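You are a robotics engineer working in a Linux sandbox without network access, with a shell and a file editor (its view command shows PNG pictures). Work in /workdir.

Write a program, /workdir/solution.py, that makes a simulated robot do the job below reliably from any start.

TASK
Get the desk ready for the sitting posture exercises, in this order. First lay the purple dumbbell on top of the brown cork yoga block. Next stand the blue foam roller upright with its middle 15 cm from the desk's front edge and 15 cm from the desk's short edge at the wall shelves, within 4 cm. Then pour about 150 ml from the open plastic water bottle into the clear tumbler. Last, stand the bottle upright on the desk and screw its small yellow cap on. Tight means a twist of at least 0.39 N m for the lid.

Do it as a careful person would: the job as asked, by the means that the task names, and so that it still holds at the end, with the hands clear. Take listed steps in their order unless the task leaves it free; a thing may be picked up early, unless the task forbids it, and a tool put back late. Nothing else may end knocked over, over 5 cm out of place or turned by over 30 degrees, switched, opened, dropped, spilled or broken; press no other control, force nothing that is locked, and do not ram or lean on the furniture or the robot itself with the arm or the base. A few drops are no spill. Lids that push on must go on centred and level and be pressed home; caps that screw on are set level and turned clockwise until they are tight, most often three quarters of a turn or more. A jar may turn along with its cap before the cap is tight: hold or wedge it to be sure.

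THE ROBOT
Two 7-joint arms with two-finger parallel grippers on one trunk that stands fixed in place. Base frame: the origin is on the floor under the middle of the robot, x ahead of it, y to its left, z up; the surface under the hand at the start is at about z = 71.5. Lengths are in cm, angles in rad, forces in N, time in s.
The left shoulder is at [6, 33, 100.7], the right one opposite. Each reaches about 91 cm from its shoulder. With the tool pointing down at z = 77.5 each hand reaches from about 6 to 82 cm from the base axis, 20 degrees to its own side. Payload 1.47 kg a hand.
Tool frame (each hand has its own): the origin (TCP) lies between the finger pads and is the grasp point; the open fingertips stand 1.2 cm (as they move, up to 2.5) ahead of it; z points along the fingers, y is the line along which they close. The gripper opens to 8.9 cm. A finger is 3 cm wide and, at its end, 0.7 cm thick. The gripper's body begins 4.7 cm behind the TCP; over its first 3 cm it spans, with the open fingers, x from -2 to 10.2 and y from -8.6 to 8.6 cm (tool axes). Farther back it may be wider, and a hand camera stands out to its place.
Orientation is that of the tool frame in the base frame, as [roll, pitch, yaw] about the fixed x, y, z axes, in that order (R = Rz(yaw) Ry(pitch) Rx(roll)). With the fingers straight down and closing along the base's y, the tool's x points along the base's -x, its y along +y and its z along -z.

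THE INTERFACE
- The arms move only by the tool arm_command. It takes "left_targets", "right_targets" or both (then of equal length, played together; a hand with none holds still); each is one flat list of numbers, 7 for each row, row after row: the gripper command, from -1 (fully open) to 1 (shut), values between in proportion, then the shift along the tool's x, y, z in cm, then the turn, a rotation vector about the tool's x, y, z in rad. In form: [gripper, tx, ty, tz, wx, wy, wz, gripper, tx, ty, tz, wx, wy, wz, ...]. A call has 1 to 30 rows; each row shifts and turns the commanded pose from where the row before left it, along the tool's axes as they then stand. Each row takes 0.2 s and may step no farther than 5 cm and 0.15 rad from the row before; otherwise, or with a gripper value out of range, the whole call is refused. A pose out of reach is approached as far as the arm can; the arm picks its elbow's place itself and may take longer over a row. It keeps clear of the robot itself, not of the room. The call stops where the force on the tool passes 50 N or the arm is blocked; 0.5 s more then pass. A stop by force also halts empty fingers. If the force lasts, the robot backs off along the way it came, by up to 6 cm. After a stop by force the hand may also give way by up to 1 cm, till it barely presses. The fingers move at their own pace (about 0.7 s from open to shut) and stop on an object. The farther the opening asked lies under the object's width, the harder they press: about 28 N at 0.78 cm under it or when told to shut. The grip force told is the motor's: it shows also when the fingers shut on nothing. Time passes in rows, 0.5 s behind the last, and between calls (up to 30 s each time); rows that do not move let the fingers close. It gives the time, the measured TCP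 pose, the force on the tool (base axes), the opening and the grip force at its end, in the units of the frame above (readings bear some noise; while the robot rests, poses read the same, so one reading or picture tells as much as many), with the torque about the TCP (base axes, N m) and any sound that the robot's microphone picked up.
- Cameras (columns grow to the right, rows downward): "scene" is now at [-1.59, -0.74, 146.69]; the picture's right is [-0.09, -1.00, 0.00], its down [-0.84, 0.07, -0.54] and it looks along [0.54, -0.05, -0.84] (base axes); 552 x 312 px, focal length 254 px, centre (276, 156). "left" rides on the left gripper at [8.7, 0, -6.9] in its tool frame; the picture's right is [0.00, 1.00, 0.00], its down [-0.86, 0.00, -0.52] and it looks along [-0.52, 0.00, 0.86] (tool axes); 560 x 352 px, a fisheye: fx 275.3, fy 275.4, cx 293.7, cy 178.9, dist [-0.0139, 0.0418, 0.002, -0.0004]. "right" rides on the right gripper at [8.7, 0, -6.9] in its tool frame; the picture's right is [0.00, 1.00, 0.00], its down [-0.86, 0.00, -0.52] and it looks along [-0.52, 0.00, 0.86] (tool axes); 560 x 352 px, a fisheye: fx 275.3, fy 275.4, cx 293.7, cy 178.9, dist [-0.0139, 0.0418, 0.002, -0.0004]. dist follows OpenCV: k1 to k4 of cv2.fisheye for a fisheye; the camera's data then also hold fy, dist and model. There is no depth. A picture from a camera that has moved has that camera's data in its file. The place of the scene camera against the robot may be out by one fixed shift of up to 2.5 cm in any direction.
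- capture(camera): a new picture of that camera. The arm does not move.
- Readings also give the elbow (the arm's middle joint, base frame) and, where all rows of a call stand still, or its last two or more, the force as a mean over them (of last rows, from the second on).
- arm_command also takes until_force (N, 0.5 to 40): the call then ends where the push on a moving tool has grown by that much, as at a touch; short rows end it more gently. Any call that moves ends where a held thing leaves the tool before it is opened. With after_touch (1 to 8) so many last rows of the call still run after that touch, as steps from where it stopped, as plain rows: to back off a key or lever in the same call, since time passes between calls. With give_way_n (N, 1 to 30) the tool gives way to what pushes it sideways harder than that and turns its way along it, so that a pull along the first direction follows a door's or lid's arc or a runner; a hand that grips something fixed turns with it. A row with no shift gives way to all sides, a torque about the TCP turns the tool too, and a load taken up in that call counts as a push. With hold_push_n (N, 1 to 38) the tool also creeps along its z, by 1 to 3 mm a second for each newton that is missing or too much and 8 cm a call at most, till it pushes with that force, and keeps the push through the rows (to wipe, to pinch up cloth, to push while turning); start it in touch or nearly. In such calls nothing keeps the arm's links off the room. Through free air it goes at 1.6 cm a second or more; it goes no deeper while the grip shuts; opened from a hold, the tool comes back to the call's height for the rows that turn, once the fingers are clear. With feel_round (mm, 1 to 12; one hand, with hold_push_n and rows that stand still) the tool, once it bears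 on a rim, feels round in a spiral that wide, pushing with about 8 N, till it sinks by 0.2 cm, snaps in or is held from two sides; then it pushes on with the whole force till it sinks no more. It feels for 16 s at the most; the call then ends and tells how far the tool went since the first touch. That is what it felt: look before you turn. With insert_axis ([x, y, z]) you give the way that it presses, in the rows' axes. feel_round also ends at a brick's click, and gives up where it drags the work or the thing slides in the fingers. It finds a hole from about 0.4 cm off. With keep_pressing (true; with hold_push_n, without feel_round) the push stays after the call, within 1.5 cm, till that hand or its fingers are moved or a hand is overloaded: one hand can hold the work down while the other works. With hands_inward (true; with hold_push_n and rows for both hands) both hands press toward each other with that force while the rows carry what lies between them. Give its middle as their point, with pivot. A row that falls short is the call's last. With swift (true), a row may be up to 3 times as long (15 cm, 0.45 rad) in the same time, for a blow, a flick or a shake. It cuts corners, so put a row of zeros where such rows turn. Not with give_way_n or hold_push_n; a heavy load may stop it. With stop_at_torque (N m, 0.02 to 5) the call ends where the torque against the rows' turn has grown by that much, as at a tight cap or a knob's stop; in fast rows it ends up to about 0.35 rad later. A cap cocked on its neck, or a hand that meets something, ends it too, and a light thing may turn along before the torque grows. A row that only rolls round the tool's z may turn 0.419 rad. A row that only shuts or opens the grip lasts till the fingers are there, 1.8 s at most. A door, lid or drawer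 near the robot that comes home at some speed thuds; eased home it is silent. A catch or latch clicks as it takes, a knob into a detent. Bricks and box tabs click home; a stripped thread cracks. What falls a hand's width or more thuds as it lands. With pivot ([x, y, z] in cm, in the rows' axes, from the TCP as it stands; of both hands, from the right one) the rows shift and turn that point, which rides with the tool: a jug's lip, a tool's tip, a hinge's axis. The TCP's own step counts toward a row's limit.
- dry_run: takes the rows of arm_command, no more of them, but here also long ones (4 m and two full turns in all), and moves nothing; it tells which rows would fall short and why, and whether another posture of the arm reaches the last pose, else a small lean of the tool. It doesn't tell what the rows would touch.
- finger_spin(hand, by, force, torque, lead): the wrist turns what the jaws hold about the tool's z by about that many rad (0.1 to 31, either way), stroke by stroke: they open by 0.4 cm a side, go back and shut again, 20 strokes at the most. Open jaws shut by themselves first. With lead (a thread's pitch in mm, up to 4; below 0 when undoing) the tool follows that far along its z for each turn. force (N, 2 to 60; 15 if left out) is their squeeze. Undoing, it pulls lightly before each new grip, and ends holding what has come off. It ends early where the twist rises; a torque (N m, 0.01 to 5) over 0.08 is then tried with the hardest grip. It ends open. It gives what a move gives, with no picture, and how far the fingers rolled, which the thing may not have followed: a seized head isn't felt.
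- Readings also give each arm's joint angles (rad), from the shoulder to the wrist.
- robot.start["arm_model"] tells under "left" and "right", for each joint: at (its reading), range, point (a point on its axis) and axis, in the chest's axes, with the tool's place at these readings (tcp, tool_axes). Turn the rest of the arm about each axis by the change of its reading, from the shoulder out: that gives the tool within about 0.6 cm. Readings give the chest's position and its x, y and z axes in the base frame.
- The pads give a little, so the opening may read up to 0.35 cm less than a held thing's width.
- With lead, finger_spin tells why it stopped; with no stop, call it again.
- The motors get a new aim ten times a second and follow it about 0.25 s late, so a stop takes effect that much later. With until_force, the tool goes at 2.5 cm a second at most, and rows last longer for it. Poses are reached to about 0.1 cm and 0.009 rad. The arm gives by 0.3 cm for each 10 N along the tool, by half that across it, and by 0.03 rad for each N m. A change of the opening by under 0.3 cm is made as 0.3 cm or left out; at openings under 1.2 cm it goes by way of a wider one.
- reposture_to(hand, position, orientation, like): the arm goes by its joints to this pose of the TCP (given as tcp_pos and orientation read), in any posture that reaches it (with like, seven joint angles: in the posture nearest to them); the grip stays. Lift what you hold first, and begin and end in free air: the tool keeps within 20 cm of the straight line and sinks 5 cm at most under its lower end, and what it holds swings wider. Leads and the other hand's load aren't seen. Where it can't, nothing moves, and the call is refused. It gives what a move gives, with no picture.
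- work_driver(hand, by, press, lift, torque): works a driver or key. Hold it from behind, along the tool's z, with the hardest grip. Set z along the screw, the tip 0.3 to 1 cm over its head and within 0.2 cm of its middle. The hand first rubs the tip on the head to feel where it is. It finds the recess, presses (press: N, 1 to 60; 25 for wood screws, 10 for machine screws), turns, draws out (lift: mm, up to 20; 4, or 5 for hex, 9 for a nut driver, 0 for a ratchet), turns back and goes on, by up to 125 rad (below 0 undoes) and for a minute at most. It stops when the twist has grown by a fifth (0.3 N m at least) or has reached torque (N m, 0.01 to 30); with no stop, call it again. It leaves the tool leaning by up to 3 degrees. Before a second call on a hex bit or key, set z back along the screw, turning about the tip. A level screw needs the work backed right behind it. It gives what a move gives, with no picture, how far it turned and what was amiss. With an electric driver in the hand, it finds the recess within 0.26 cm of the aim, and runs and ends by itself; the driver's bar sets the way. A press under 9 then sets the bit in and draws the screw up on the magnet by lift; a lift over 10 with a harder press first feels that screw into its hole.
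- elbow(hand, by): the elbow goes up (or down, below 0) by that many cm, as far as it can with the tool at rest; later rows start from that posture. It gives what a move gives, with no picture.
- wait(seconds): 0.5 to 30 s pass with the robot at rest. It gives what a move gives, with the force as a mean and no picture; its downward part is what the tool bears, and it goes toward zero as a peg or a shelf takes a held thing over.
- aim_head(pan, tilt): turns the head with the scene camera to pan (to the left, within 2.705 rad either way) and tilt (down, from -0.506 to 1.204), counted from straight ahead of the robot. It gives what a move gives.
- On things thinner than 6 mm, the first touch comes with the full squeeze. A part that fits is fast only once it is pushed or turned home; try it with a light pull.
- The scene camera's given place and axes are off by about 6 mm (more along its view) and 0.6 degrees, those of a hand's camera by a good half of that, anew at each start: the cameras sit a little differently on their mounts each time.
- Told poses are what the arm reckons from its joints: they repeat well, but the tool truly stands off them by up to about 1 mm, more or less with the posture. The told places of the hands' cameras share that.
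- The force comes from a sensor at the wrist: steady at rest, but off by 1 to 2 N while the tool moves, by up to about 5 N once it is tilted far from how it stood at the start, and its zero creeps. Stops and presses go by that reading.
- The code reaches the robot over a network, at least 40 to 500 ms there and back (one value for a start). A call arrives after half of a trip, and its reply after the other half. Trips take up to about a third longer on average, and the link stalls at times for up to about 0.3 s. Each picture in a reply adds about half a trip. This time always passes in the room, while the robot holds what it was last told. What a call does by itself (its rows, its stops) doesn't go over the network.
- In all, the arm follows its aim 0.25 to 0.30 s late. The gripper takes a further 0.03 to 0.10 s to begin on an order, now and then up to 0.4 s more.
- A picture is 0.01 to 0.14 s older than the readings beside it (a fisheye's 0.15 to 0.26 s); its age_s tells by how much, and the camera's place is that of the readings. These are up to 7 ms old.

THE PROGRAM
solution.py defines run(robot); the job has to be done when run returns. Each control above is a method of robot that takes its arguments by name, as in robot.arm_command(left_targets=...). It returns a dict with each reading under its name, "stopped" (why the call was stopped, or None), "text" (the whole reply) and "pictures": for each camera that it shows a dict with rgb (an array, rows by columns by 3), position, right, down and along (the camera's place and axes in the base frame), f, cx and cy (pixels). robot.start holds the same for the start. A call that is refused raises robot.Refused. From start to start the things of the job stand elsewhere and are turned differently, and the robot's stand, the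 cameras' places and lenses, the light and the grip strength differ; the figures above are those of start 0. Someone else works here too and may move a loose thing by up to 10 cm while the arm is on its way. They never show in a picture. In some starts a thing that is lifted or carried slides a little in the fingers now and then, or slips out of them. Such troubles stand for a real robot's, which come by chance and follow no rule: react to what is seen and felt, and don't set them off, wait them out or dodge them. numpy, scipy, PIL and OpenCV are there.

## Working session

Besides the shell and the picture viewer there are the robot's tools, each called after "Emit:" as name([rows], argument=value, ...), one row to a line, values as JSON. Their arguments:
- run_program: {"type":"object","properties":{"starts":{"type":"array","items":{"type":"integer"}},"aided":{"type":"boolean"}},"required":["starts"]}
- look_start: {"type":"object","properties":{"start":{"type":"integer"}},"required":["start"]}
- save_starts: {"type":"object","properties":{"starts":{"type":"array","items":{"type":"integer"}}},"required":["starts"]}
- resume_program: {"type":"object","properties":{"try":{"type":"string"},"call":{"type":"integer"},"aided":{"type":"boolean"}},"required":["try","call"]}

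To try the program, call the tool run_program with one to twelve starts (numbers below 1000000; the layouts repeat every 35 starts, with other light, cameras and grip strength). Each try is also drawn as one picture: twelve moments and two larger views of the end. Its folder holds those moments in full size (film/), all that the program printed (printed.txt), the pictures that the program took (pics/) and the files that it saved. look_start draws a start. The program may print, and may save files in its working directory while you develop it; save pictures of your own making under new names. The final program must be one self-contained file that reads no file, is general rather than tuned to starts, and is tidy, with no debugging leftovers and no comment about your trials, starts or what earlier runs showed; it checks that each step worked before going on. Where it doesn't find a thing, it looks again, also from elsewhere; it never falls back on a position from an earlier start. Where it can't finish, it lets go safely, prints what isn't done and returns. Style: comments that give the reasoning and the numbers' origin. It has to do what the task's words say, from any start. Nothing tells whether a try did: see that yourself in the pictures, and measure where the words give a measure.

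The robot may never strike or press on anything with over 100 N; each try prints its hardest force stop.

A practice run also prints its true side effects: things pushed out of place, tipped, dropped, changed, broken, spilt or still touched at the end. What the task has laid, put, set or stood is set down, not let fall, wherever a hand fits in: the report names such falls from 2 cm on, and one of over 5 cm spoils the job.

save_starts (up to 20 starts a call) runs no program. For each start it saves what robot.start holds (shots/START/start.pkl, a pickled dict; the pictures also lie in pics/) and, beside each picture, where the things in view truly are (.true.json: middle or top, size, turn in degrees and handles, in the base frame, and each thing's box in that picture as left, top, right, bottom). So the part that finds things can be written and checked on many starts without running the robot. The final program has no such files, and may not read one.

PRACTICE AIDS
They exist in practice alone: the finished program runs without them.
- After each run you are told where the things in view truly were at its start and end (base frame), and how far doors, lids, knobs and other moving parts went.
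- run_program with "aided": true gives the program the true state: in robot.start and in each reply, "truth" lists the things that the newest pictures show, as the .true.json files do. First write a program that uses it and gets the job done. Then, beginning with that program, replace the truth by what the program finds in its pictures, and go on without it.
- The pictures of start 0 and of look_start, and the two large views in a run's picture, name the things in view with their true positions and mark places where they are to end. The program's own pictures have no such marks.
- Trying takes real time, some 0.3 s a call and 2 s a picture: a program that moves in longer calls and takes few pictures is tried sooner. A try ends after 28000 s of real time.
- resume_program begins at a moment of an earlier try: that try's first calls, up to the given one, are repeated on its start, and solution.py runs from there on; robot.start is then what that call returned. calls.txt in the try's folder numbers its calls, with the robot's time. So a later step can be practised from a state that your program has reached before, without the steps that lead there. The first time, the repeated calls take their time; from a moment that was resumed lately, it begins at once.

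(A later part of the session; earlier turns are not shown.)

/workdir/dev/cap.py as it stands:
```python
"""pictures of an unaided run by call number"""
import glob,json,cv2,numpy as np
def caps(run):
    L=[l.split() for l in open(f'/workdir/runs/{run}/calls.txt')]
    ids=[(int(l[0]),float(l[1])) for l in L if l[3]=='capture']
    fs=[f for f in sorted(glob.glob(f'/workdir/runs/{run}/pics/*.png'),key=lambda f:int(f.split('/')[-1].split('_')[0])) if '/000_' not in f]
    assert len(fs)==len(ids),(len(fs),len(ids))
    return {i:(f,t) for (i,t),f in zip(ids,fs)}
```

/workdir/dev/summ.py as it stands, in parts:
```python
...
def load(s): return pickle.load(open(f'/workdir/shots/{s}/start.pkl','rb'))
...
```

```bash
cd /workdir && python3 - <<'E'
import glob,cv2,numpy as np,sys
sys.path.insert(0,'dev')
from cap import caps
S=[2039,2040,2041,2042,2043,2045,2046,2047,2048,2049,2050,2051]
t=[]
for s in S:
    f=sorted(glob.glob(f'runs/039_start{s}/film/*'))
    if s==2039: print(f)
    im=cv2.imread(f'runs/039_start{s}/film.png')
    # last of the twelve moments in full size
    last=[x for x in f if 'end' not in x]
    im=cv2.imread(last[-1]); im=cv2.resize(im,(500,283))
    cv2.putText(im,str(s),(5,20),0,0.7,(0,0,255),2); t.append(im)
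cv2.imwrite('tmp/ends39.png',np.vstack([np.hstack(t[i:i+3]) for i in range(0,12,3)]))
c=caps('039_start2045')
print([(k,v[0].split('/')[-1]) for k,v in c.items() if 60<k<125])
ims=[cv2.resize(cv2.imread(c[k][0]),(500,314)) for k in (69,79,82,108,122)]
ims.append(np.zeros_like(ims[0]))
cv2.imwrite('tmp/r2045.png',np.vstack([np.hstack(ims[:3]),np.hstack(ims[3:])]))
E
grep -n "does not bear" -B22 -A10 solution.py; grep -n "rig.screw\|\.screw(" -B12 -A16 solution.py | sed -n 1,90p
```

```text
['runs/039_start2039/film/00_0s.png', 'runs/039_start2039/film/01_21s.png', 'runs/039_start2039/film/02_44s.png', 'runs/039_start2039/film/03_71s.png', 'runs/039_start2039/film/04_92s.png', 'runs/039_start2039/film/05_111s.png', 'runs/039_start2039/film/06_132s.png', 'runs/039_start2039/film/07_174s.png', 'runs/039_start2039/film/08_205s.png', 'runs/039_start2039/film/09_257s.png', 'runs/039_start2039/film/10_303s.png', 'runs/039_start2039/film/11_368s.png']
[(64, '081_left.png'), (66, '084_left.png'), (69, '087_left.png'), (79, '099_left.png'), (82, '103_right.png'), (84, '105_right.png'), (89, '111_left.png'), (91, '113_left.png'), (93, '116_left.png'), (103, '128_left.png'), (105, '130_left.png'), (108, '134_left.png'), (122, '150_left.png')]
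1775-            count = int(norm(goal - place) / stride) + 1
1776-            for share in np.arange(1, count + 1) / count:
1777-                stopped = self.rig.move(hand, place + share * (goal - place),
1778-                                        turn(share * turn_between(frame, goal_frame)) @ frame, step=step, spin=0.1)
1779-                if stopped:
1780-                    raise Again(stopped)
1781-                self.check_grip(hand)
1782-                if meanwhile:
1783-                    meanwhile()
1784-
1785-    def check_width(self, hand):
1786-        name = self.held[hand].name
1787-        if not GRIP_WIDTHS[name][0] < self.rig.width(hand) < GRIP_WIDTHS[name][1]:
1788-            raise Again(f"the fingers are not on the {name}")
1789-
1790-    def weight(self, hand):
1791-        return self.held[hand].unloaded - self.rig.weigh(hand)
1792-
1793-    def check_grip(self, hand):
1794-        name = self.held[hand].name
1795-        self.check_width(hand)
1796-        if name in LEAST_WEIGHT and self.weight(hand) < LEAST_WEIGHT[name]:
1797:            raise Again(f"the hand does not bear the {name}")
1798-        if name == "bottle":     # too light for the wrist's sensor, which is off by 0.4 N after each move
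1799-            self.slid = self.label.slide(self.look(hand))
1800-            if self.slid > LiftBottle.lift - 1:
1801-                raise Again("the bottle has slid down in the fingers")
1802-
1803-    def lower(self, hand, z, force):
1804-        """Down until the held thing touches, which is expected at TCP height z."""
1805-        place = self.rig.pose(hand)[0]
1806-        return self.rig.move(hand, point(place, z - 0.9), step=0.25, ease=False, until_force=force)
1807-
2243-            return False
2244-        lip = rig.pose(hand)[0][2]
2245-        rig.glide(hand, [(rig.pose(hand)[0] + 0.6 * UP, frame), (point(seat, lip + 0.6), frame)], step=0.5)
2246-        self.lower(hand, lip - CAP_SINK, 4)
2247-        if rig.pose(hand)[0][2] > lip - CAP_SINK + 0.1:
2248-            rig.send(hand, [np.zeros(6)] * 3, hold_push_n=8, feel_round=6)
2249-        return rig.pose(hand)[0][2] < lip - CAP_SINK / 2
2250-
2251-    def tighten(self, hand):
2252-        """A cap that is tight after less than half a turn is cocked: it is undone, to be set on anew."""
2253-        turned = 0.0
2254-        for _ in range(3):
2255:            angle, tight = self.rig.screw(hand, 12.0, CAP_TORQUE)
2256-            turned += angle
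2257-            if tight:
2258-                break
2259-        else:
2260-            raise Trouble("the cap does not get tight")
2261-        if turned < np.pi:
2262:            self.rig.screw(hand, -turned - 1.0, 2 * CAP_TORQUE)
2263-            self.rig.grip(hand, 0.0)
2264-        return turned >= np.pi
2265-
2266-    def attempt(self, step, needs):
2267-        """Does a step, afresh after each mishap."""
2268-        for _ in range(ATTEMPTS):
2269-            for name in self.stale.intersection(needs):
2270-                self.seek(name)
2271-            try:
2272-                return step()
2273-            except Again as mishap:
2274-                print(f"{step.__name__}: {mishap}; trying again")
2275-                self.free_hands()
2276-                self.survey(needs)
2277-        raise Trouble(f"{ATTEMPTS} attempts failed")
2278-
```

View /workdir/tmp/ends39.png

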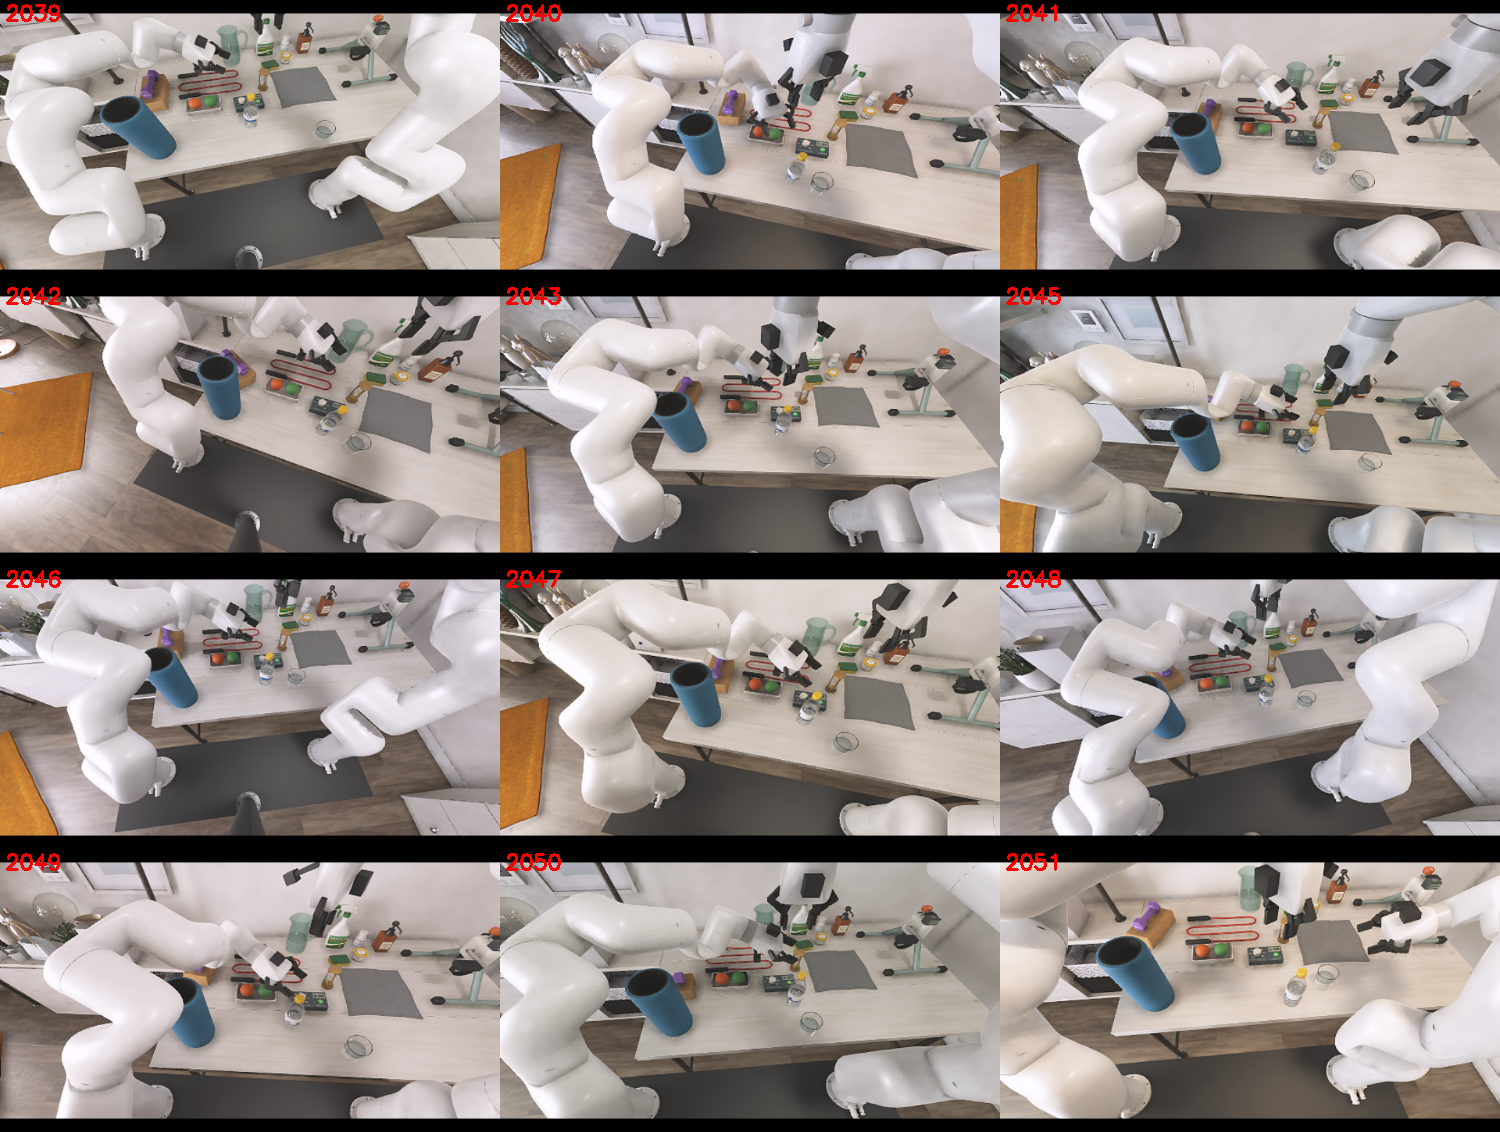

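View /workdir/tmp/r2045.png

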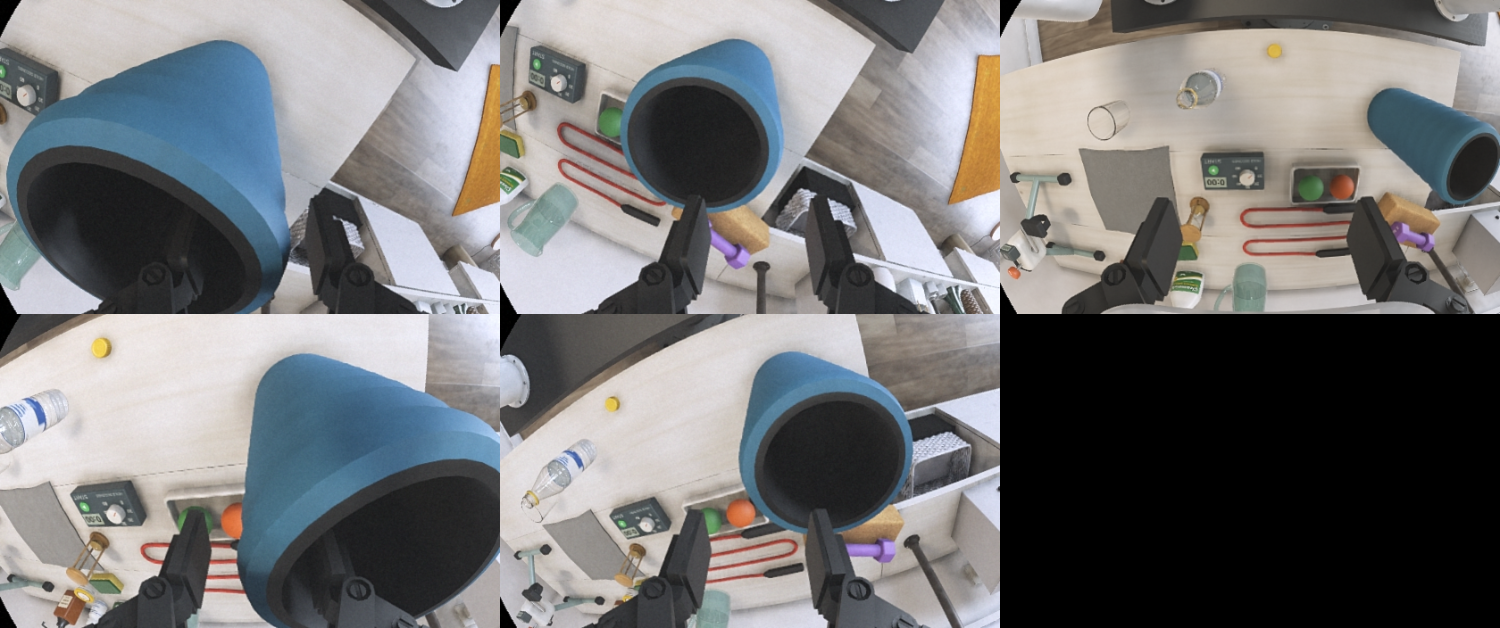

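```bash
cd /workdir && grep -n "TUMBLER\|CAP_TORQUE\|POUR\|_ML\| ml" solution.py | head -50; cat shots/0/pics/*scene*.true.json 2>/dev/null | python3 -c "
import json,sys
try:
    d=json.load(sys.stdin)
    for t in (d if isinstance(d,list) else d.get('things',d)):
        if 'tumbler' in str(t): print(t)
except Exception as e: print(e)
"; python3 - <<'E'
import sys
sys.path.insert(0,'/workdir/dev')
from cap import caps
c=caps('039_start2046')
print([(k,v[0].split('/')[-1],v[1]) for k,v in c.items() if k>100])
E
cat runs/039_start2046/pics/266_right.json
```

```text
1:"""Gets the desk ready: dumbbell onto the block, roller to its place, 150 ml
29:POUR_ML = 150.0
30:CAP_TORQUE = 0.5             # 0.39 N m is tight; the rest covers the wrist sensor's error
43:GLASS_ML_PER_CM = 40.5       # the bottle's loss of weight against the rise in the tumbler
44:POUR_LAG = 0.9               # s that water still runs after a picture: its age, the link, the arm's delay
984:    def __init__(self, view, at, ml):
987:        self.first, self.first_ml = self.tint(view), ml
993:    def ml(self, view):
994:        """The step is 0.017 to 0.06 high, grain up to 0.01. The first 10 ml make none."""
997:        return GLASS_ML_PER_CM * (self.z[np.argmax(step)] - GLASS_BASE) if step.max() > 0.012 else self.first_ml
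1476:    steepest = np.radians(99)        # leaves about 20 ml in the bottle
2096:        if self.ml > POUR_ML - 15:       # a mishap after the pouring must not lead to a second helping
2108:        # The empty bottle weighs about 0.2 N, 100 ml of water 0.98 N.
2147:        # The weight tells the fill to 30 ml, so this tilt is short of the first drop.
2148:        tilt, ml, has_run = tilt_for(fill + 45), self.ml, False
2153:                before, ml = ml, self.poured(motion, water)
2156:                has_run |= ml > before
2159:                if ml + POUR_LAG * flow > POUR_ML - 3:
2161:                # 16 ml/s at first and 4 ml/s at the end, so that the lag matters little.
2162:                if flow < np.interp(POUR_ML - ml, (10, 60), (4, 16)):
2163:                    tilt = min(tilt + np.interp(POUR_ML - ml, (10, 60), (0.008, 0.02)), motion.steepest)
2166:            ml = self.poured(motion, water, 3)
2167:            if ml > POUR_ML - 10:
2170:        raise Trouble(f"only {ml:.0f} ml came out of the bottle")
2255:            angle, tight = self.rig.screw(hand, 12.0, CAP_TORQUE)
2262:            self.rig.screw(hand, -turned - 1.0, 2 * CAP_TORQUE)
2296:        print(f"The job is done, with about {job.ml:.0f} ml in the tumbler.")
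{'name': 'tumbler', 'centre': [39.4, -41.1, 76.1], 'size': [8.0, 7.8, 9.2], 'yaw': -98.0, 'tilt': 0, 'foot_top_z': [71.5, 80.7], 'box': [375, 147, 409, 180]}
[(101, '123_left.png', 169.6), (103, '125_right.png', 171.0), (105, '127_left.png', 172.8), (106, '128_right.png', 173.0), (108, '131_left.png', 174.7), (109, '132_right.png', 174.9), (111, '134_left.png', 176.7), (112, '135_right.png', 176.9), (114, '137_left.png', 178.8), (115, '138_right.png', 179.0), (117, '140_left.png', 181.6), (118, '141_right.png', 181.8), (120, '143_left.png', 182.9), (121, '144_right.png', 183.2), (123, '147_left.png', 186.7), (124, '148_right.png', 186.9), (126, '150_left.png', 189.4), (127, '151_right.png', 189.7), (128, '152_right.png', 189.9), (130, '154_right.png', 191.6), (132, '156_right.png', 192.7), (134, '158_right.png', 194.0), (136, '160_right.png', 195.2), (138, '162_right.png', 196.3), (140, '165_right.png', 197.5), (142, '167_right.png', 198.7), (144, '169_right.png', 199.8), (146, '171_right.png', 200.9), (148, '173_right.png', 202.9), (150, '175_right.png', 204.0), (152, '177_right.png', 205.1), (154, '179_right.png', 206.3), (156, '181_right.png', 207.4), (158, '184_right.png', 208.5), (160, '186_right.png', 209.7), (162, '188_right.png', 210.8), (164, '190_right.png', 211.9), (167, '193_right.png', 215.2), (168, '194_right.png', 215.4), (169, '195_right.png', 215.7), (172, '199_left.png', 230.0), (174, '201_left.png', 231.8), (176, '204_left.png', 233.5), (178, '206_left.png', 235.2), (180, '208_left.png', 237.0), (184, '212_left.png', 244.1), (192, '222_left.png', 262.4), (194, '224_left.png', 264.1), (197, '227_left.png', 270.1), (199, '230_left.png', 274.4), (202, '233_left.png', 277.6), (207, '238_right.png', 284.0), (209, '240_right.png', 286.2), (212, '244_right.png',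 291.2), (217, '249_right.png', 299.3), (226, '260_right.png', 341.9), (230, '264_left.png', 347.2), (232, '266_right.png', 349.6)]
{"position": [50.49, -11.09, 128.13], "right": [0.7384, -0.6745, 0.0028], "down": [-0.5777, -0.6303, 0.5187], "along": [-0.348, -0.3846, -0.855], "f": 275.3, "cx": 293.7, "cy": 178.9, "fy": 275.4, "dist": [-0.0139, 0.0418, 0.002, -0.0004], "model": "fisheye", "age_s": 0.2}
```

```bash
cd /workdir && grep -n "GLASS_BASE *=\|GLASS_.* = " solution.py; python3 - <<'E'
import sys,json,cv2,numpy as np,re
sys.path.insert(0,'/workdir/dev')
from cap import caps
src=open('solution.py').read()
ns={}; exec(src,ns)
base=ns['GLASS_BASE']
T={2039:(33.9,-43.1),2040:(35.5,-18.0),2041:(31.0,-40.5),2042:(35.5,-29.0),2043:(29.3,-27.7),2045:(36.2,-48.7),2046:(45.5,-30.4),2047:(34.0,-28.1),2048:(42.3,-37.6),2049:(28.0,-32.7),2050:(30.8,-27.0),2051:(44.7,-36.5)}
tiles=[]
for s,(x,y) in T.items():
    c=caps(f'039_start{s}'); ks=sorted(c)
    trip=[k for k in ks if k-1 in c and k-2 in c and len({c[j][0].split('_')[-1] for j in (k,k-1,k-2)})==1]
    f=c[trip[-1]][0]; j=json.load(open(f[:-4]+'.json')); im=cv2.imread(f)
    A=np.array([j['right'],j['down'],j['along']])
    def pr(P):
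        q=(np.array(P)-j['position'])@A.T
        K=np.array([[j['f'],0,j['cx']],[0,j['fy'],j['cy']],[0,0,1.]])
        return cv2.fisheye.projectPoints(q.reshape(-1,1,3),np.zeros(3),np.zeros(3),K,np.array(j['dist']))[0].reshape(-1,2)
    cen=pr([[x,y,76.1]])[0]; h=55; Z=3.4
    M=np.array([[Z,0,-Z*(cen[0]-h)],[0,Z,-Z*(cen[1]-h)]])
    t=cv2.warpAffine(im,M,(int(2*h*Z),)*2,flags=cv2.INTER_CUBIC)
    t=np.clip((t.astype(float)-t.mean())*2+150,0,255).astype(np.uint8)
    z=(base if base>50 else 71.5+base)+150/40.5
    a=np.linspace(0,2*np.pi,16,endpoint=False)
    for p in pr(np.c_[x+3.65*np.cos(a),y+3.65*np.sin(a),z+0*a]):
        cv2.circle(t,tuple(int(v) for v in M@[*p,1]),2,(0,0,255),-1)
    cv2.putText(t,str(s),(5,20),0,0.7,(0,0,255),2); tiles.append(t)
cv2.imwrite('tmp/level39.png',np.vstack([np.hstack(tiles[i:i+4]) for i in range(0,12,4)]))
E
```

```text
38:GLASS_RADIUS, GLASS_HEIGHT = 3.95, 9.2
39:GLASS_BASE, GLASS_BORE = 1.2, (3.2, 3.7)       # its floor; its inner radius there and at the rim
43:GLASS_ML_PER_CM = 40.5       # the bottle's loss of weight against the rise in the tumbler
```

View /workdir/tmp/level39.png

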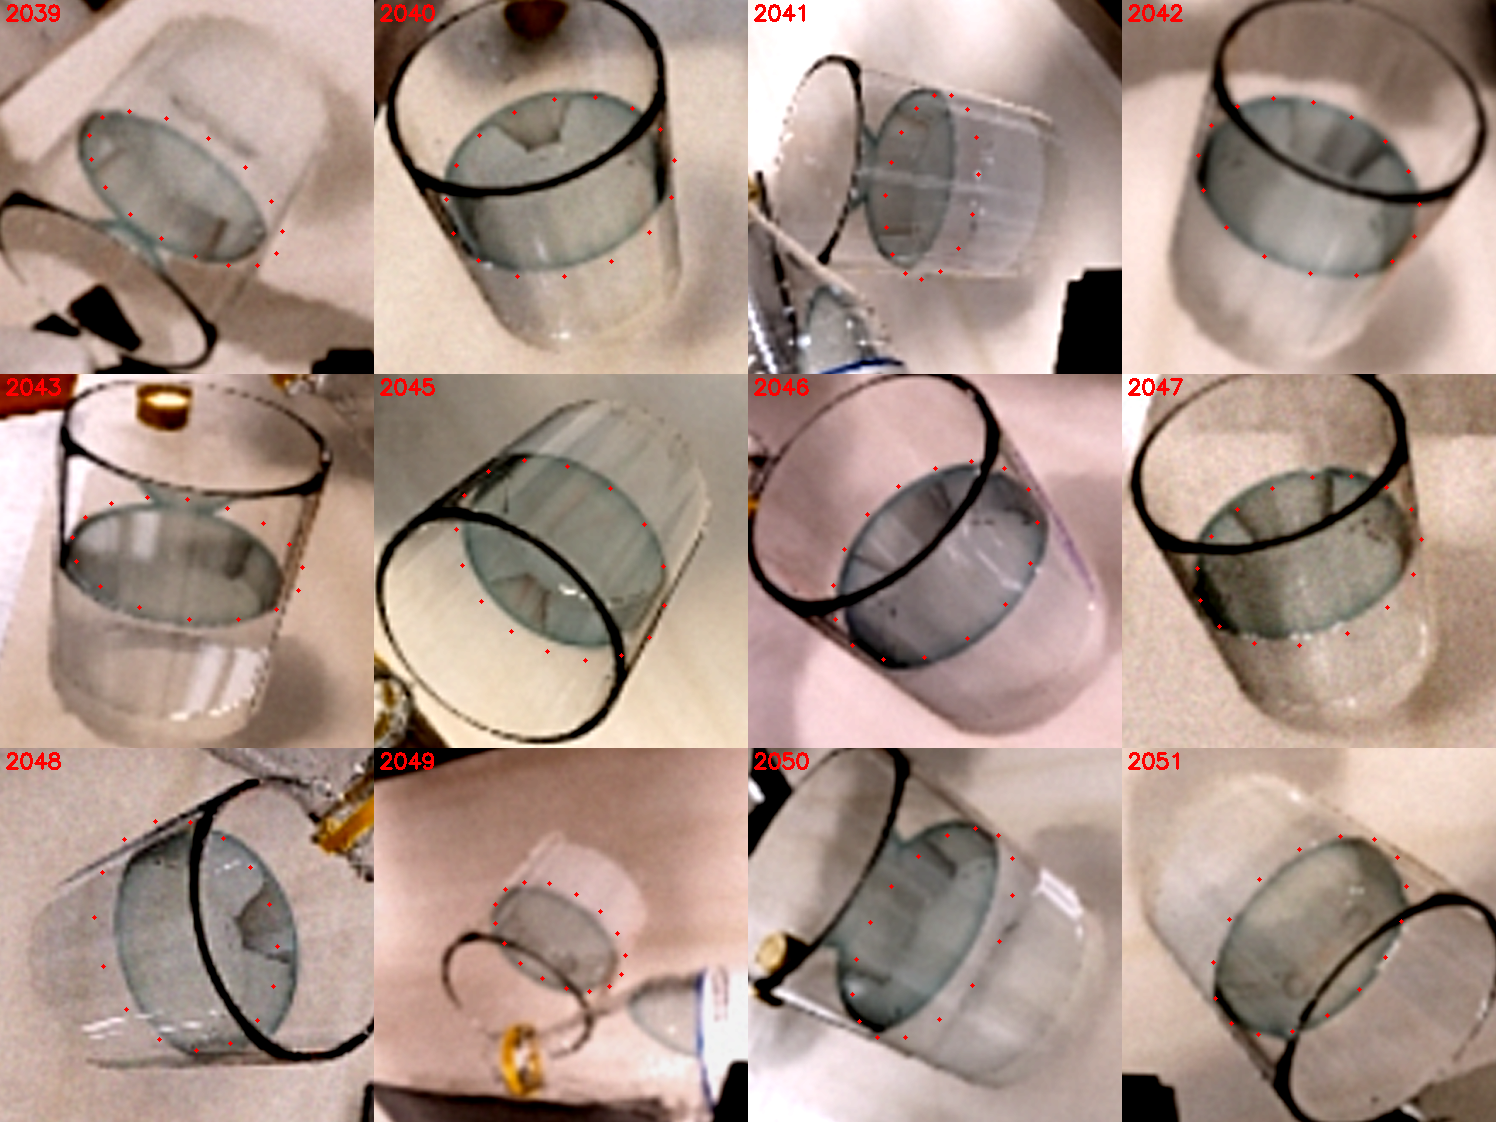

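```bash
cd /workdir && python3 - <<'E'
import sys,json,cv2,numpy as np
from scipy.ndimage import map_coordinates,gaussian_filter
from scipy.optimize import minimize
sys.path.insert(0,'/workdir/dev')
from cap import caps
T={2039:(33.9,-43.1),2040:(35.5,-18.0),2041:(31.0,-40.5),2042:(35.5,-29.0),2043:(29.3,-27.7),2045:(36.2,-48.7),2046:(45.5,-30.4),2047:(34.0,-28.1),2048:(42.3,-37.6),2049:(28.0,-32.7),2050:(30.8,-27.0),2051:(44.7,-36.5)}
tiles=[]
for s,(x,y) in T.items():
    c=caps(f'039_start{s}'); ks=sorted(c)
    trip=[k for k in ks if k-1 in c and k-2 in c and len({c[j][0].split('_')[-1] for j in (k,k-1,k-2)})==1]
    f=c[trip[-1]][0]; j=json.load(open(f[:-4]+'.json')); im=cv2.imread(f)
    A=np.array([j['right'],j['down'],j['along']])
    K=np.array([[j['f'],0,j['cx']],[0,j['fy'],j['cy']],[0,0,1.]])
    def pr(P):
        q=(np.array(P)-j['position'])@A.T
        return cv2.fisheye.projectPoints(q.reshape(-1,1,3),np.zeros(3),np.zeros(3),K,np.array(j['dist']))[0].reshape(-1,2)
    g=np.log(im.astype(float).mean(2)+3); ridge=gaussian_filter(g,0.8)-gaussian_filter(g,3)
    a=np.linspace(0,2*np.pi,72,endpoint=False)
    ring=lambda r,z,a=a: pr(np.c_[x+r*np.cos(a),y+r*np.sin(a),z+0*a])
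    rim=ring(3.85,80.7)
    best=min(((np.clip(map_coordinates(ridge,(rim+[du,dv]).T[::-1],order=1),-.25,.1).mean(),du,dv) for du in np.arange(-12,12.1,.5) for dv in np.arange(-12,12.1,.5)))
    sh=np.array(best[1:])
    # water surface: the disc whose inside is most tinted against its outside
    tint=gaussian_filter(np.log((im[...,1]+3.)/(im[...,2]+3.)),0.8)
    sm=lambda P: map_coordinates(tint,(P+sh).T[::-1],order=1).mean()
    zs=np.arange(74,79,.05); sc=[sm(ring(3.3,z))-sm(ring(3.85,z)) for z in zs]
    z=zs[np.argmax(sc)]
    print(s,'camera shift px',sh,'level %.2f'%(z-71.5),'ml %.0f'%(40.5*(z-72.7)))
    cen=pr([[x,y,76.6]])[0]+sh; h=55; Z=3.4
    M=np.array([[Z,0,-Z*(cen[0]-h)],[0,Z,-Z*(cen[1]-h)]])
    t=cv2.warpAffine(im,M,(int(2*h*Z),)*2,flags=cv2.INTER_CUBIC)
    t=np.clip((t.astype(float)-t.mean())*2+150,0,255).astype(np.uint8)
    for P,col in ((ring(3.55,72.7+150/40.5,a[::4]),(0,0,255)),(ring(3.85,80.7,a[::4]),(0,255,0))):
        for p in P+sh: cv2.circle(t,tuple(int(v) for v in M@[*p,1]),2,col,-1)
    cv2.putText(t,str(s),(5,20),0,0.7,(0,0,255),2); tiles.append(t)
cv2.imwrite('tmp/level39b.png',np.vstack([np.hstack(tiles[i:i+4]) for i in range(0,12,4)]))
E
cmp solution.py runs/039_start2051/solution.py && echo same; grep -n "open(\|truth\|pickle\|imwrite" solution.py
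```

```text
2039 camera shift px [-4.5 -1.5] level 5.10 ml 158
2040 camera shift px [-2.  0.] level 5.25 ml 164
2041 camera shift px [-4.  -2.5] level 5.25 ml 164
2042 camera shift px [-1.5  3. ] level 5.50 ml 174
2043 camera shift px [-4.5  2. ] level 4.90 ml 150
2045 camera shift px [ 0.5 -2.5] level 4.85 ml 148
2046 camera shift px [3.5 3.5] level 5.40 ml 170
2047 camera shift px [-2.  -0.5] level 5.20 ml 162
2048 camera shift px [3.5 3.5] level 5.45 ml 172
2049 camera shift px [-1.5  0. ] level 5.15 ml 160
2050 camera shift px [-3.  -2.5] level 5.15 ml 160
2051 camera shift px [-0.5 -0.5] level 5.15 ml 160
same
```

View /workdir/tmp/level39b.png

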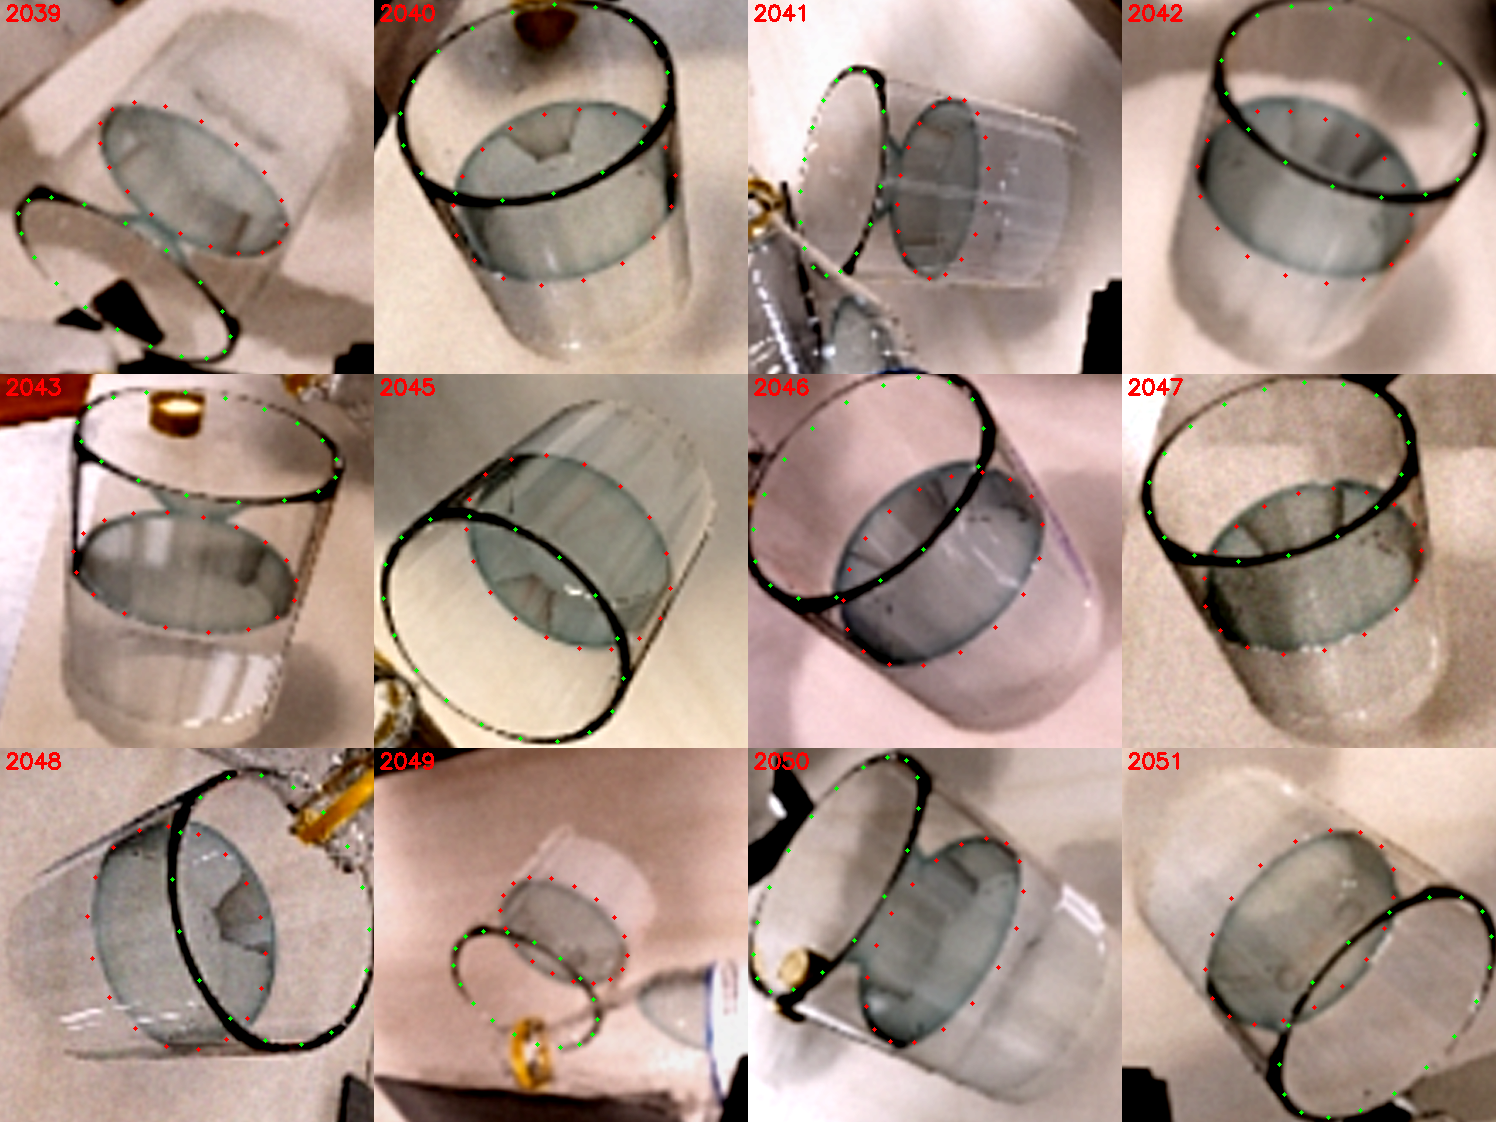

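```bash
cd /workdir; ls -lt dev | head -70; ls runs | sed 's/_start.*//' | uniq -c | tr '\n' ' '; sed -n 20,60p solution.py; sed -n 905,1000p solution.py
```

```text
total 332
drwxr-xr-x 2 agent agent   4096 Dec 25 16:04 __pycache__
-rw-r--r-- 1 agent agent 112412 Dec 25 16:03 job.py
-rw-r--r-- 1 agent agent    710 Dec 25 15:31 t32.py
-rw-r--r-- 1 agent agent   1775 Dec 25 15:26 t31.py
-rw-r--r-- 1 agent agent   1511 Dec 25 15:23 t30.py
-rw-r--r-- 1 agent agent    464 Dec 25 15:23 cap.py
-rw-r--r-- 1 agent agent    921 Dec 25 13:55 unused.py
-rw-r--r-- 1 agent agent    588 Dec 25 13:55 build.py
-rw-r--r-- 1 agent agent    238 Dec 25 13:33 t26.py
-rw-r--r-- 1 agent agent   6911 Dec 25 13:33 aided.py
-rw-r--r-- 1 agent agent   1209 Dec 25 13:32 t25.py
-rw-r--r-- 1 agent agent    644 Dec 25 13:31 t24.py
-rw-r--r-- 1 agent agent    831 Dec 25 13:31 t23.py
-rw-r--r-- 1 agent agent   1545 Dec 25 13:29 t22.py
-rw-r--r-- 1 agent agent    180 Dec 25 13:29 t21.py
-rw-r--r-- 1 agent agent    609 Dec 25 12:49 t20.py
-rw-r--r-- 1 agent agent   1365 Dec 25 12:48 t19.py
-rw-r--r-- 1 agent agent   1340 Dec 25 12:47 t18.py
-rw-r--r-- 1 agent agent   1133 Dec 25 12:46 t17.py
-rwxr-xr-x 1 agent agent    222 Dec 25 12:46 sy.sh
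-rw-r--r-- 1 agent agent    937 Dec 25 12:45 t16.py
-rw-r--r-- 1 agent agent    680 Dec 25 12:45 t15.py
-rw-r--r-- 1 agent agent    879 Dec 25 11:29 t14.py
-rw-r--r-- 1 agent agent    880 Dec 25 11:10 t13.py
-rw-r--r-- 1 agent agent    976 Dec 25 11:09 t12.py
-rw-r--r-- 1 agent agent   1032 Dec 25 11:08 t11.py
-rw-r--r-- 1 agent agent   1746 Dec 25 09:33 weigh_glass.py
-rw-r--r-- 1 agent agent    906 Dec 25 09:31 t10.py
-rw-r--r-- 1 agent agent    431 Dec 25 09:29 pics.py
-rw-r--r-- 1 agent agent    104 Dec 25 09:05 stub_logged.py
-rw-r--r-- 1 agent agent    103 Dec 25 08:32 stub_aided.py
-rw-r--r-- 1 agent agent   2304 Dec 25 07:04 pt.py
-rw-r--r-- 1 agent agent   4603 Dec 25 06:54 dry.py
-rw-r--r-- 1 agent agent    540 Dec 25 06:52 t9.py
-rw-r--r-- 1 agent agent    597 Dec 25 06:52 t8.py
-rw-r--r-- 1 agent agent    750 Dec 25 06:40 t7.py
-rw-r--r-- 1 agent agent    277 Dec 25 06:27 ed.py
-rw-r--r-- 1 agent agent    593 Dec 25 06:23 t6.py
-rw-r--r-- 1 agent agent    961 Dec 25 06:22 why.py
-rw-r--r-- 1 agent agent    891 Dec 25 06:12 lv2.py
-rw-r--r-- 1 agent agent   1161 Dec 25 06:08 logs.py
-rw-r--r-- 1 agent agent   2186 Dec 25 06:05 colstat.py
-rw-r--r-- 1 agent agent    411 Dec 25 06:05 lv.py
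-rw-r--r-- 1 agent agent   2346 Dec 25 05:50 t5.py
-rw-r--r-- 1 agent agent   1373 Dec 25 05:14 t4.py
-rw-r--r-- 1 agent agent   3611 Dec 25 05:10 exp_pour.py
-rw-r--r-- 1 agent agent   1478 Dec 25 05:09 dbg.py
-rw-r--r-- 1 agent agent    694 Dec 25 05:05 t3.py
-rw-r--r-- 1 agent agent    749 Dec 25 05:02 t2.py
-rw-r--r-- 1 agent agent   1967 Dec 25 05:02 t1.py
-rw-r--r-- 1 agent agent   2058 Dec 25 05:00 armview.py
-rw-r--r-- 1 agent agent   3325 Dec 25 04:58 base.py
-rw-r--r-- 1 agent agent    874 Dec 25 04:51 mont.py
-rw-r--r-- 1 agent agent    824 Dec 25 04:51 summ.py
      1 002       1 004       1 005       1 006       1 007       1 008       1 009       1 010       1 011       1 012       1 013       2 014       2 015       2 016       2 017       3 018       1 019       1 020       1 021       1 022       1 023       2 024       8 025       1 026       2 027       1 028       1 029       8 030       1 031      12 032      12 033       9 034      12 035      12 036      12 037       6 038      12 039 
# Given with the robot.
DESK_Z = 71.5
FULL_OPENING = 8.9
CAMERA_IN_TOOL = np.array([8.7, 0.0, -6.9])
CAMERA_LEAN = 0.543          # the hand camera looks this far (rad) toward the fingers' line

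# Given with the task.
ROLLER_FROM_EDGES, ROLLER_TOLERANCE = 15.0, 4.0
POUR_ML = 150.0
CAP_TORQUE = 0.5             # 0.39 N m is tight; the rest covers the wrist sensor's error

# The things' outer sizes, and their details as measured in the hand cameras' pictures.
BELL_LENGTH, BELL_HEAD_LENGTH, BELL_FLATS, BELL_HANDLE = 16.8, 3.6, 5.2, 2.9
BLOCK_SIZE = np.array([22.8, 12.0, 7.5])
ROLLER_RADIUS, ROLLER_BORE, ROLLER_HEIGHT = 6.9, 5.2, 30.0
BOTTLE_RADIUS, BOTTLE_HEIGHT, BOTTLE_LIP = 3.2, 21.3, 1.25
COLLAR_RADIUS, COLLAR_HEIGHT = 1.55, 20.05     # the yellow ring under the thread
GLASS_RADIUS, GLASS_HEIGHT = 3.95, 9.2
GLASS_BASE, GLASS_BORE = 1.2, (3.2, 3.7)       # its floor; its inner radius there and at the rim
CAP_RADIUS, CAP_HEIGHT = 1.6, 1.3
CAP_SINK = 0.65              # how far the cap goes down over the lip before it is turned

GLASS_ML_PER_CM = 40.5       # the bottle's loss of weight against the rise in the tumbler
POUR_LAG = 0.9               # s that water still runs after a picture: its age, the link, the arm's delay


# ----------------------------------------------------------------------------
# Geometry helpers. All of them work on single values and on stacks.
# ----------------------------------------------------------------------------

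UP = np.array([0.0, 0.0, 1.0])


    """This attempt at a step failed; a fresh one may work."""


class Trouble(Exception):
    """The job cannot go on; the message says why."""



def ring_contrast(view, image, centre, radius, width):
    """For 36 places round a level ring: the image on it, less the image beside it."""
    rings = np.array([ring(centre, radius + side * width, 36) for side in (0, -1, 1)])
    on, inside, outside = view.sample(image, rings)
    return on - (inside + outside) / 2


def find_ring(views, images, room, near, z, radius, width):
    """The level ring that the images show best. One view cannot tell it from a
    larger ring farther off, so a search takes two, and two thirds of its length.
    To confirm a known place two fifths will do, if they stand out clearly."""
    if near is None and len(views) < 2:
        return None
    hidden, least = (33, 0.03) if near is None else (60, 0.12)
    area, cell = search_area(room, near, SEEN_WITHIN), width / 4
    grid = level_grid(area[0] - radius - width, area[1] + radius + width, cell, z)
    reach = radius + 1.6 * width
    off = (norm(level_grid((-reach, -reach), (reach, reach), cell, 0.0)) - radius) / (width / 2)
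    kernel = np.float32((1 - off ** 2) * np.exp(-off ** 2 / 2))
    total = 0
    for view, image in zip(views, images):
        # The views disagree by up to half a centimetre, so each one's peaks are widened.
        match = cv2.filter2D(view.sample(image, grid), -1, kernel - kernel.mean())
        total = total + ndimage.maximum_filter(np.maximum(match, 0), 1 + 2 * int(0.4 / cell) * (len(views) > 1))
    best, found = least, None
    for place in peaks(ndimage.gaussian_filter(total, 1), grid, int(radius / cell), 6):
        fits = []
        for view, image in zip(views, images):
            centre, _ = climb(lambda p: ring_contrast(view, image, p, radius, width).mean(), place, (0.2, 0.2, 0), 4)
            fits.append((np.percentile(ring_contrast(view, image, centre, radius, width), hidden), *centre[:2]))
        fits = np.array(sorted(fits, reverse=True)[:2])
        centre = fits[:, 1:].mean(0)
        inside = (area[0] - 0.5 < centre).all() and (centre < area[1] + 0.5).all()
        if fits[:, 0].mean() > best and fits[-1, 0] > least / 2 and inside:
            best, found = fits[:, 0].mean(), point(centre, 0.0)
    return found


def yellowness(view):
    return ramp(np.abs(wrap(view.hue + 82, 360)), 24, 14) * ramp(view.saturation, 0.03, 0.5)


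def find_bottle(views, room, near):
    return find_ring(views, [yellowness(view) for view in views], room, near,
                     DESK_Z + COLLAR_HEIGHT, COLLAR_RADIUS, 0.8)


def thin_dark_lines(view):
    light = np.log(np.float32(view.light))
    return ramp(cv2.morphologyEx(light, cv2.MORPH_BLACKHAT, np.ones((7, 7), np.uint8)), 0.02, 0.25)


def find_tumbler(views, room, near):
    return find_ring(views, [thin_dark_lines(view) for view in views], room, near,
                     DESK_Z + GLASS_HEIGHT, GLASS_RADIUS - 0.1, 0.7)


FINDERS = {"roller": find_roller, "block": find_block, "dumbbell": find_dumbbell,
           "bottle": find_bottle, "tumbler": find_tumbler, "cap": find_cap}


# ---- Water, and things in the hand ------------------------------------------


def near_wall(view, at, z, radius):
    """Points on the side of an upright vessel that faces the camera: a row for each height z."""
    facing = np.arctan2(*(view.position[:2] - at[:2])[::-1]) + np.linspace(-0.9, 0.9, 50)
    return point(at, DESK_Z + z)[:, None] + np.reshape(radius, (-1, 1, 1)) * heading(facing)


class Water:
    """Its surface shows as a greenish, darker disc. Along the tumbler's near
    wall the disc's edge is a level step, which stands out best against a
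    picture of the same camera from before the pouring."""

    cell, blur = 0.04, 0.24      # cm

    def __init__(self, view, at, ml):
        self.z = np.arange(GLASS_BASE - 0.9, GLASS_HEIGHT - 0.6, self.cell)
        self.wall = near_wall(view, at, self.z, np.interp(self.z, (GLASS_BASE, GLASS_HEIGHT), GLASS_BORE))
        self.first, self.first_ml = self.tint(view), ml

    def tint(self, view):
        """For each height: lower where it is greener and darker."""
        return view.sample(view.redness + 0.1 * np.log(view.light), self.wall).mean(1)

    def ml(self, view):
        """The step is 0.017 to 0.06 high, grain up to 0.01. The first 10 ml make none."""
        slope = ndimage.gaussian_filter1d(self.tint(view) - self.first, self.blur / self.cell, order=1, mode="nearest")
        step = -slope / self.cell * self.blur * np.sqrt(2 * np.pi) * (GLASS_BASE + 0.2 < self.z) * (self.z < 7.5)
        return GLASS_ML_PER_CM * (self.z[np.argmax(step)] - GLASS_BASE) if step.max() > 0.012 else self.first_ml


class Rim:
```

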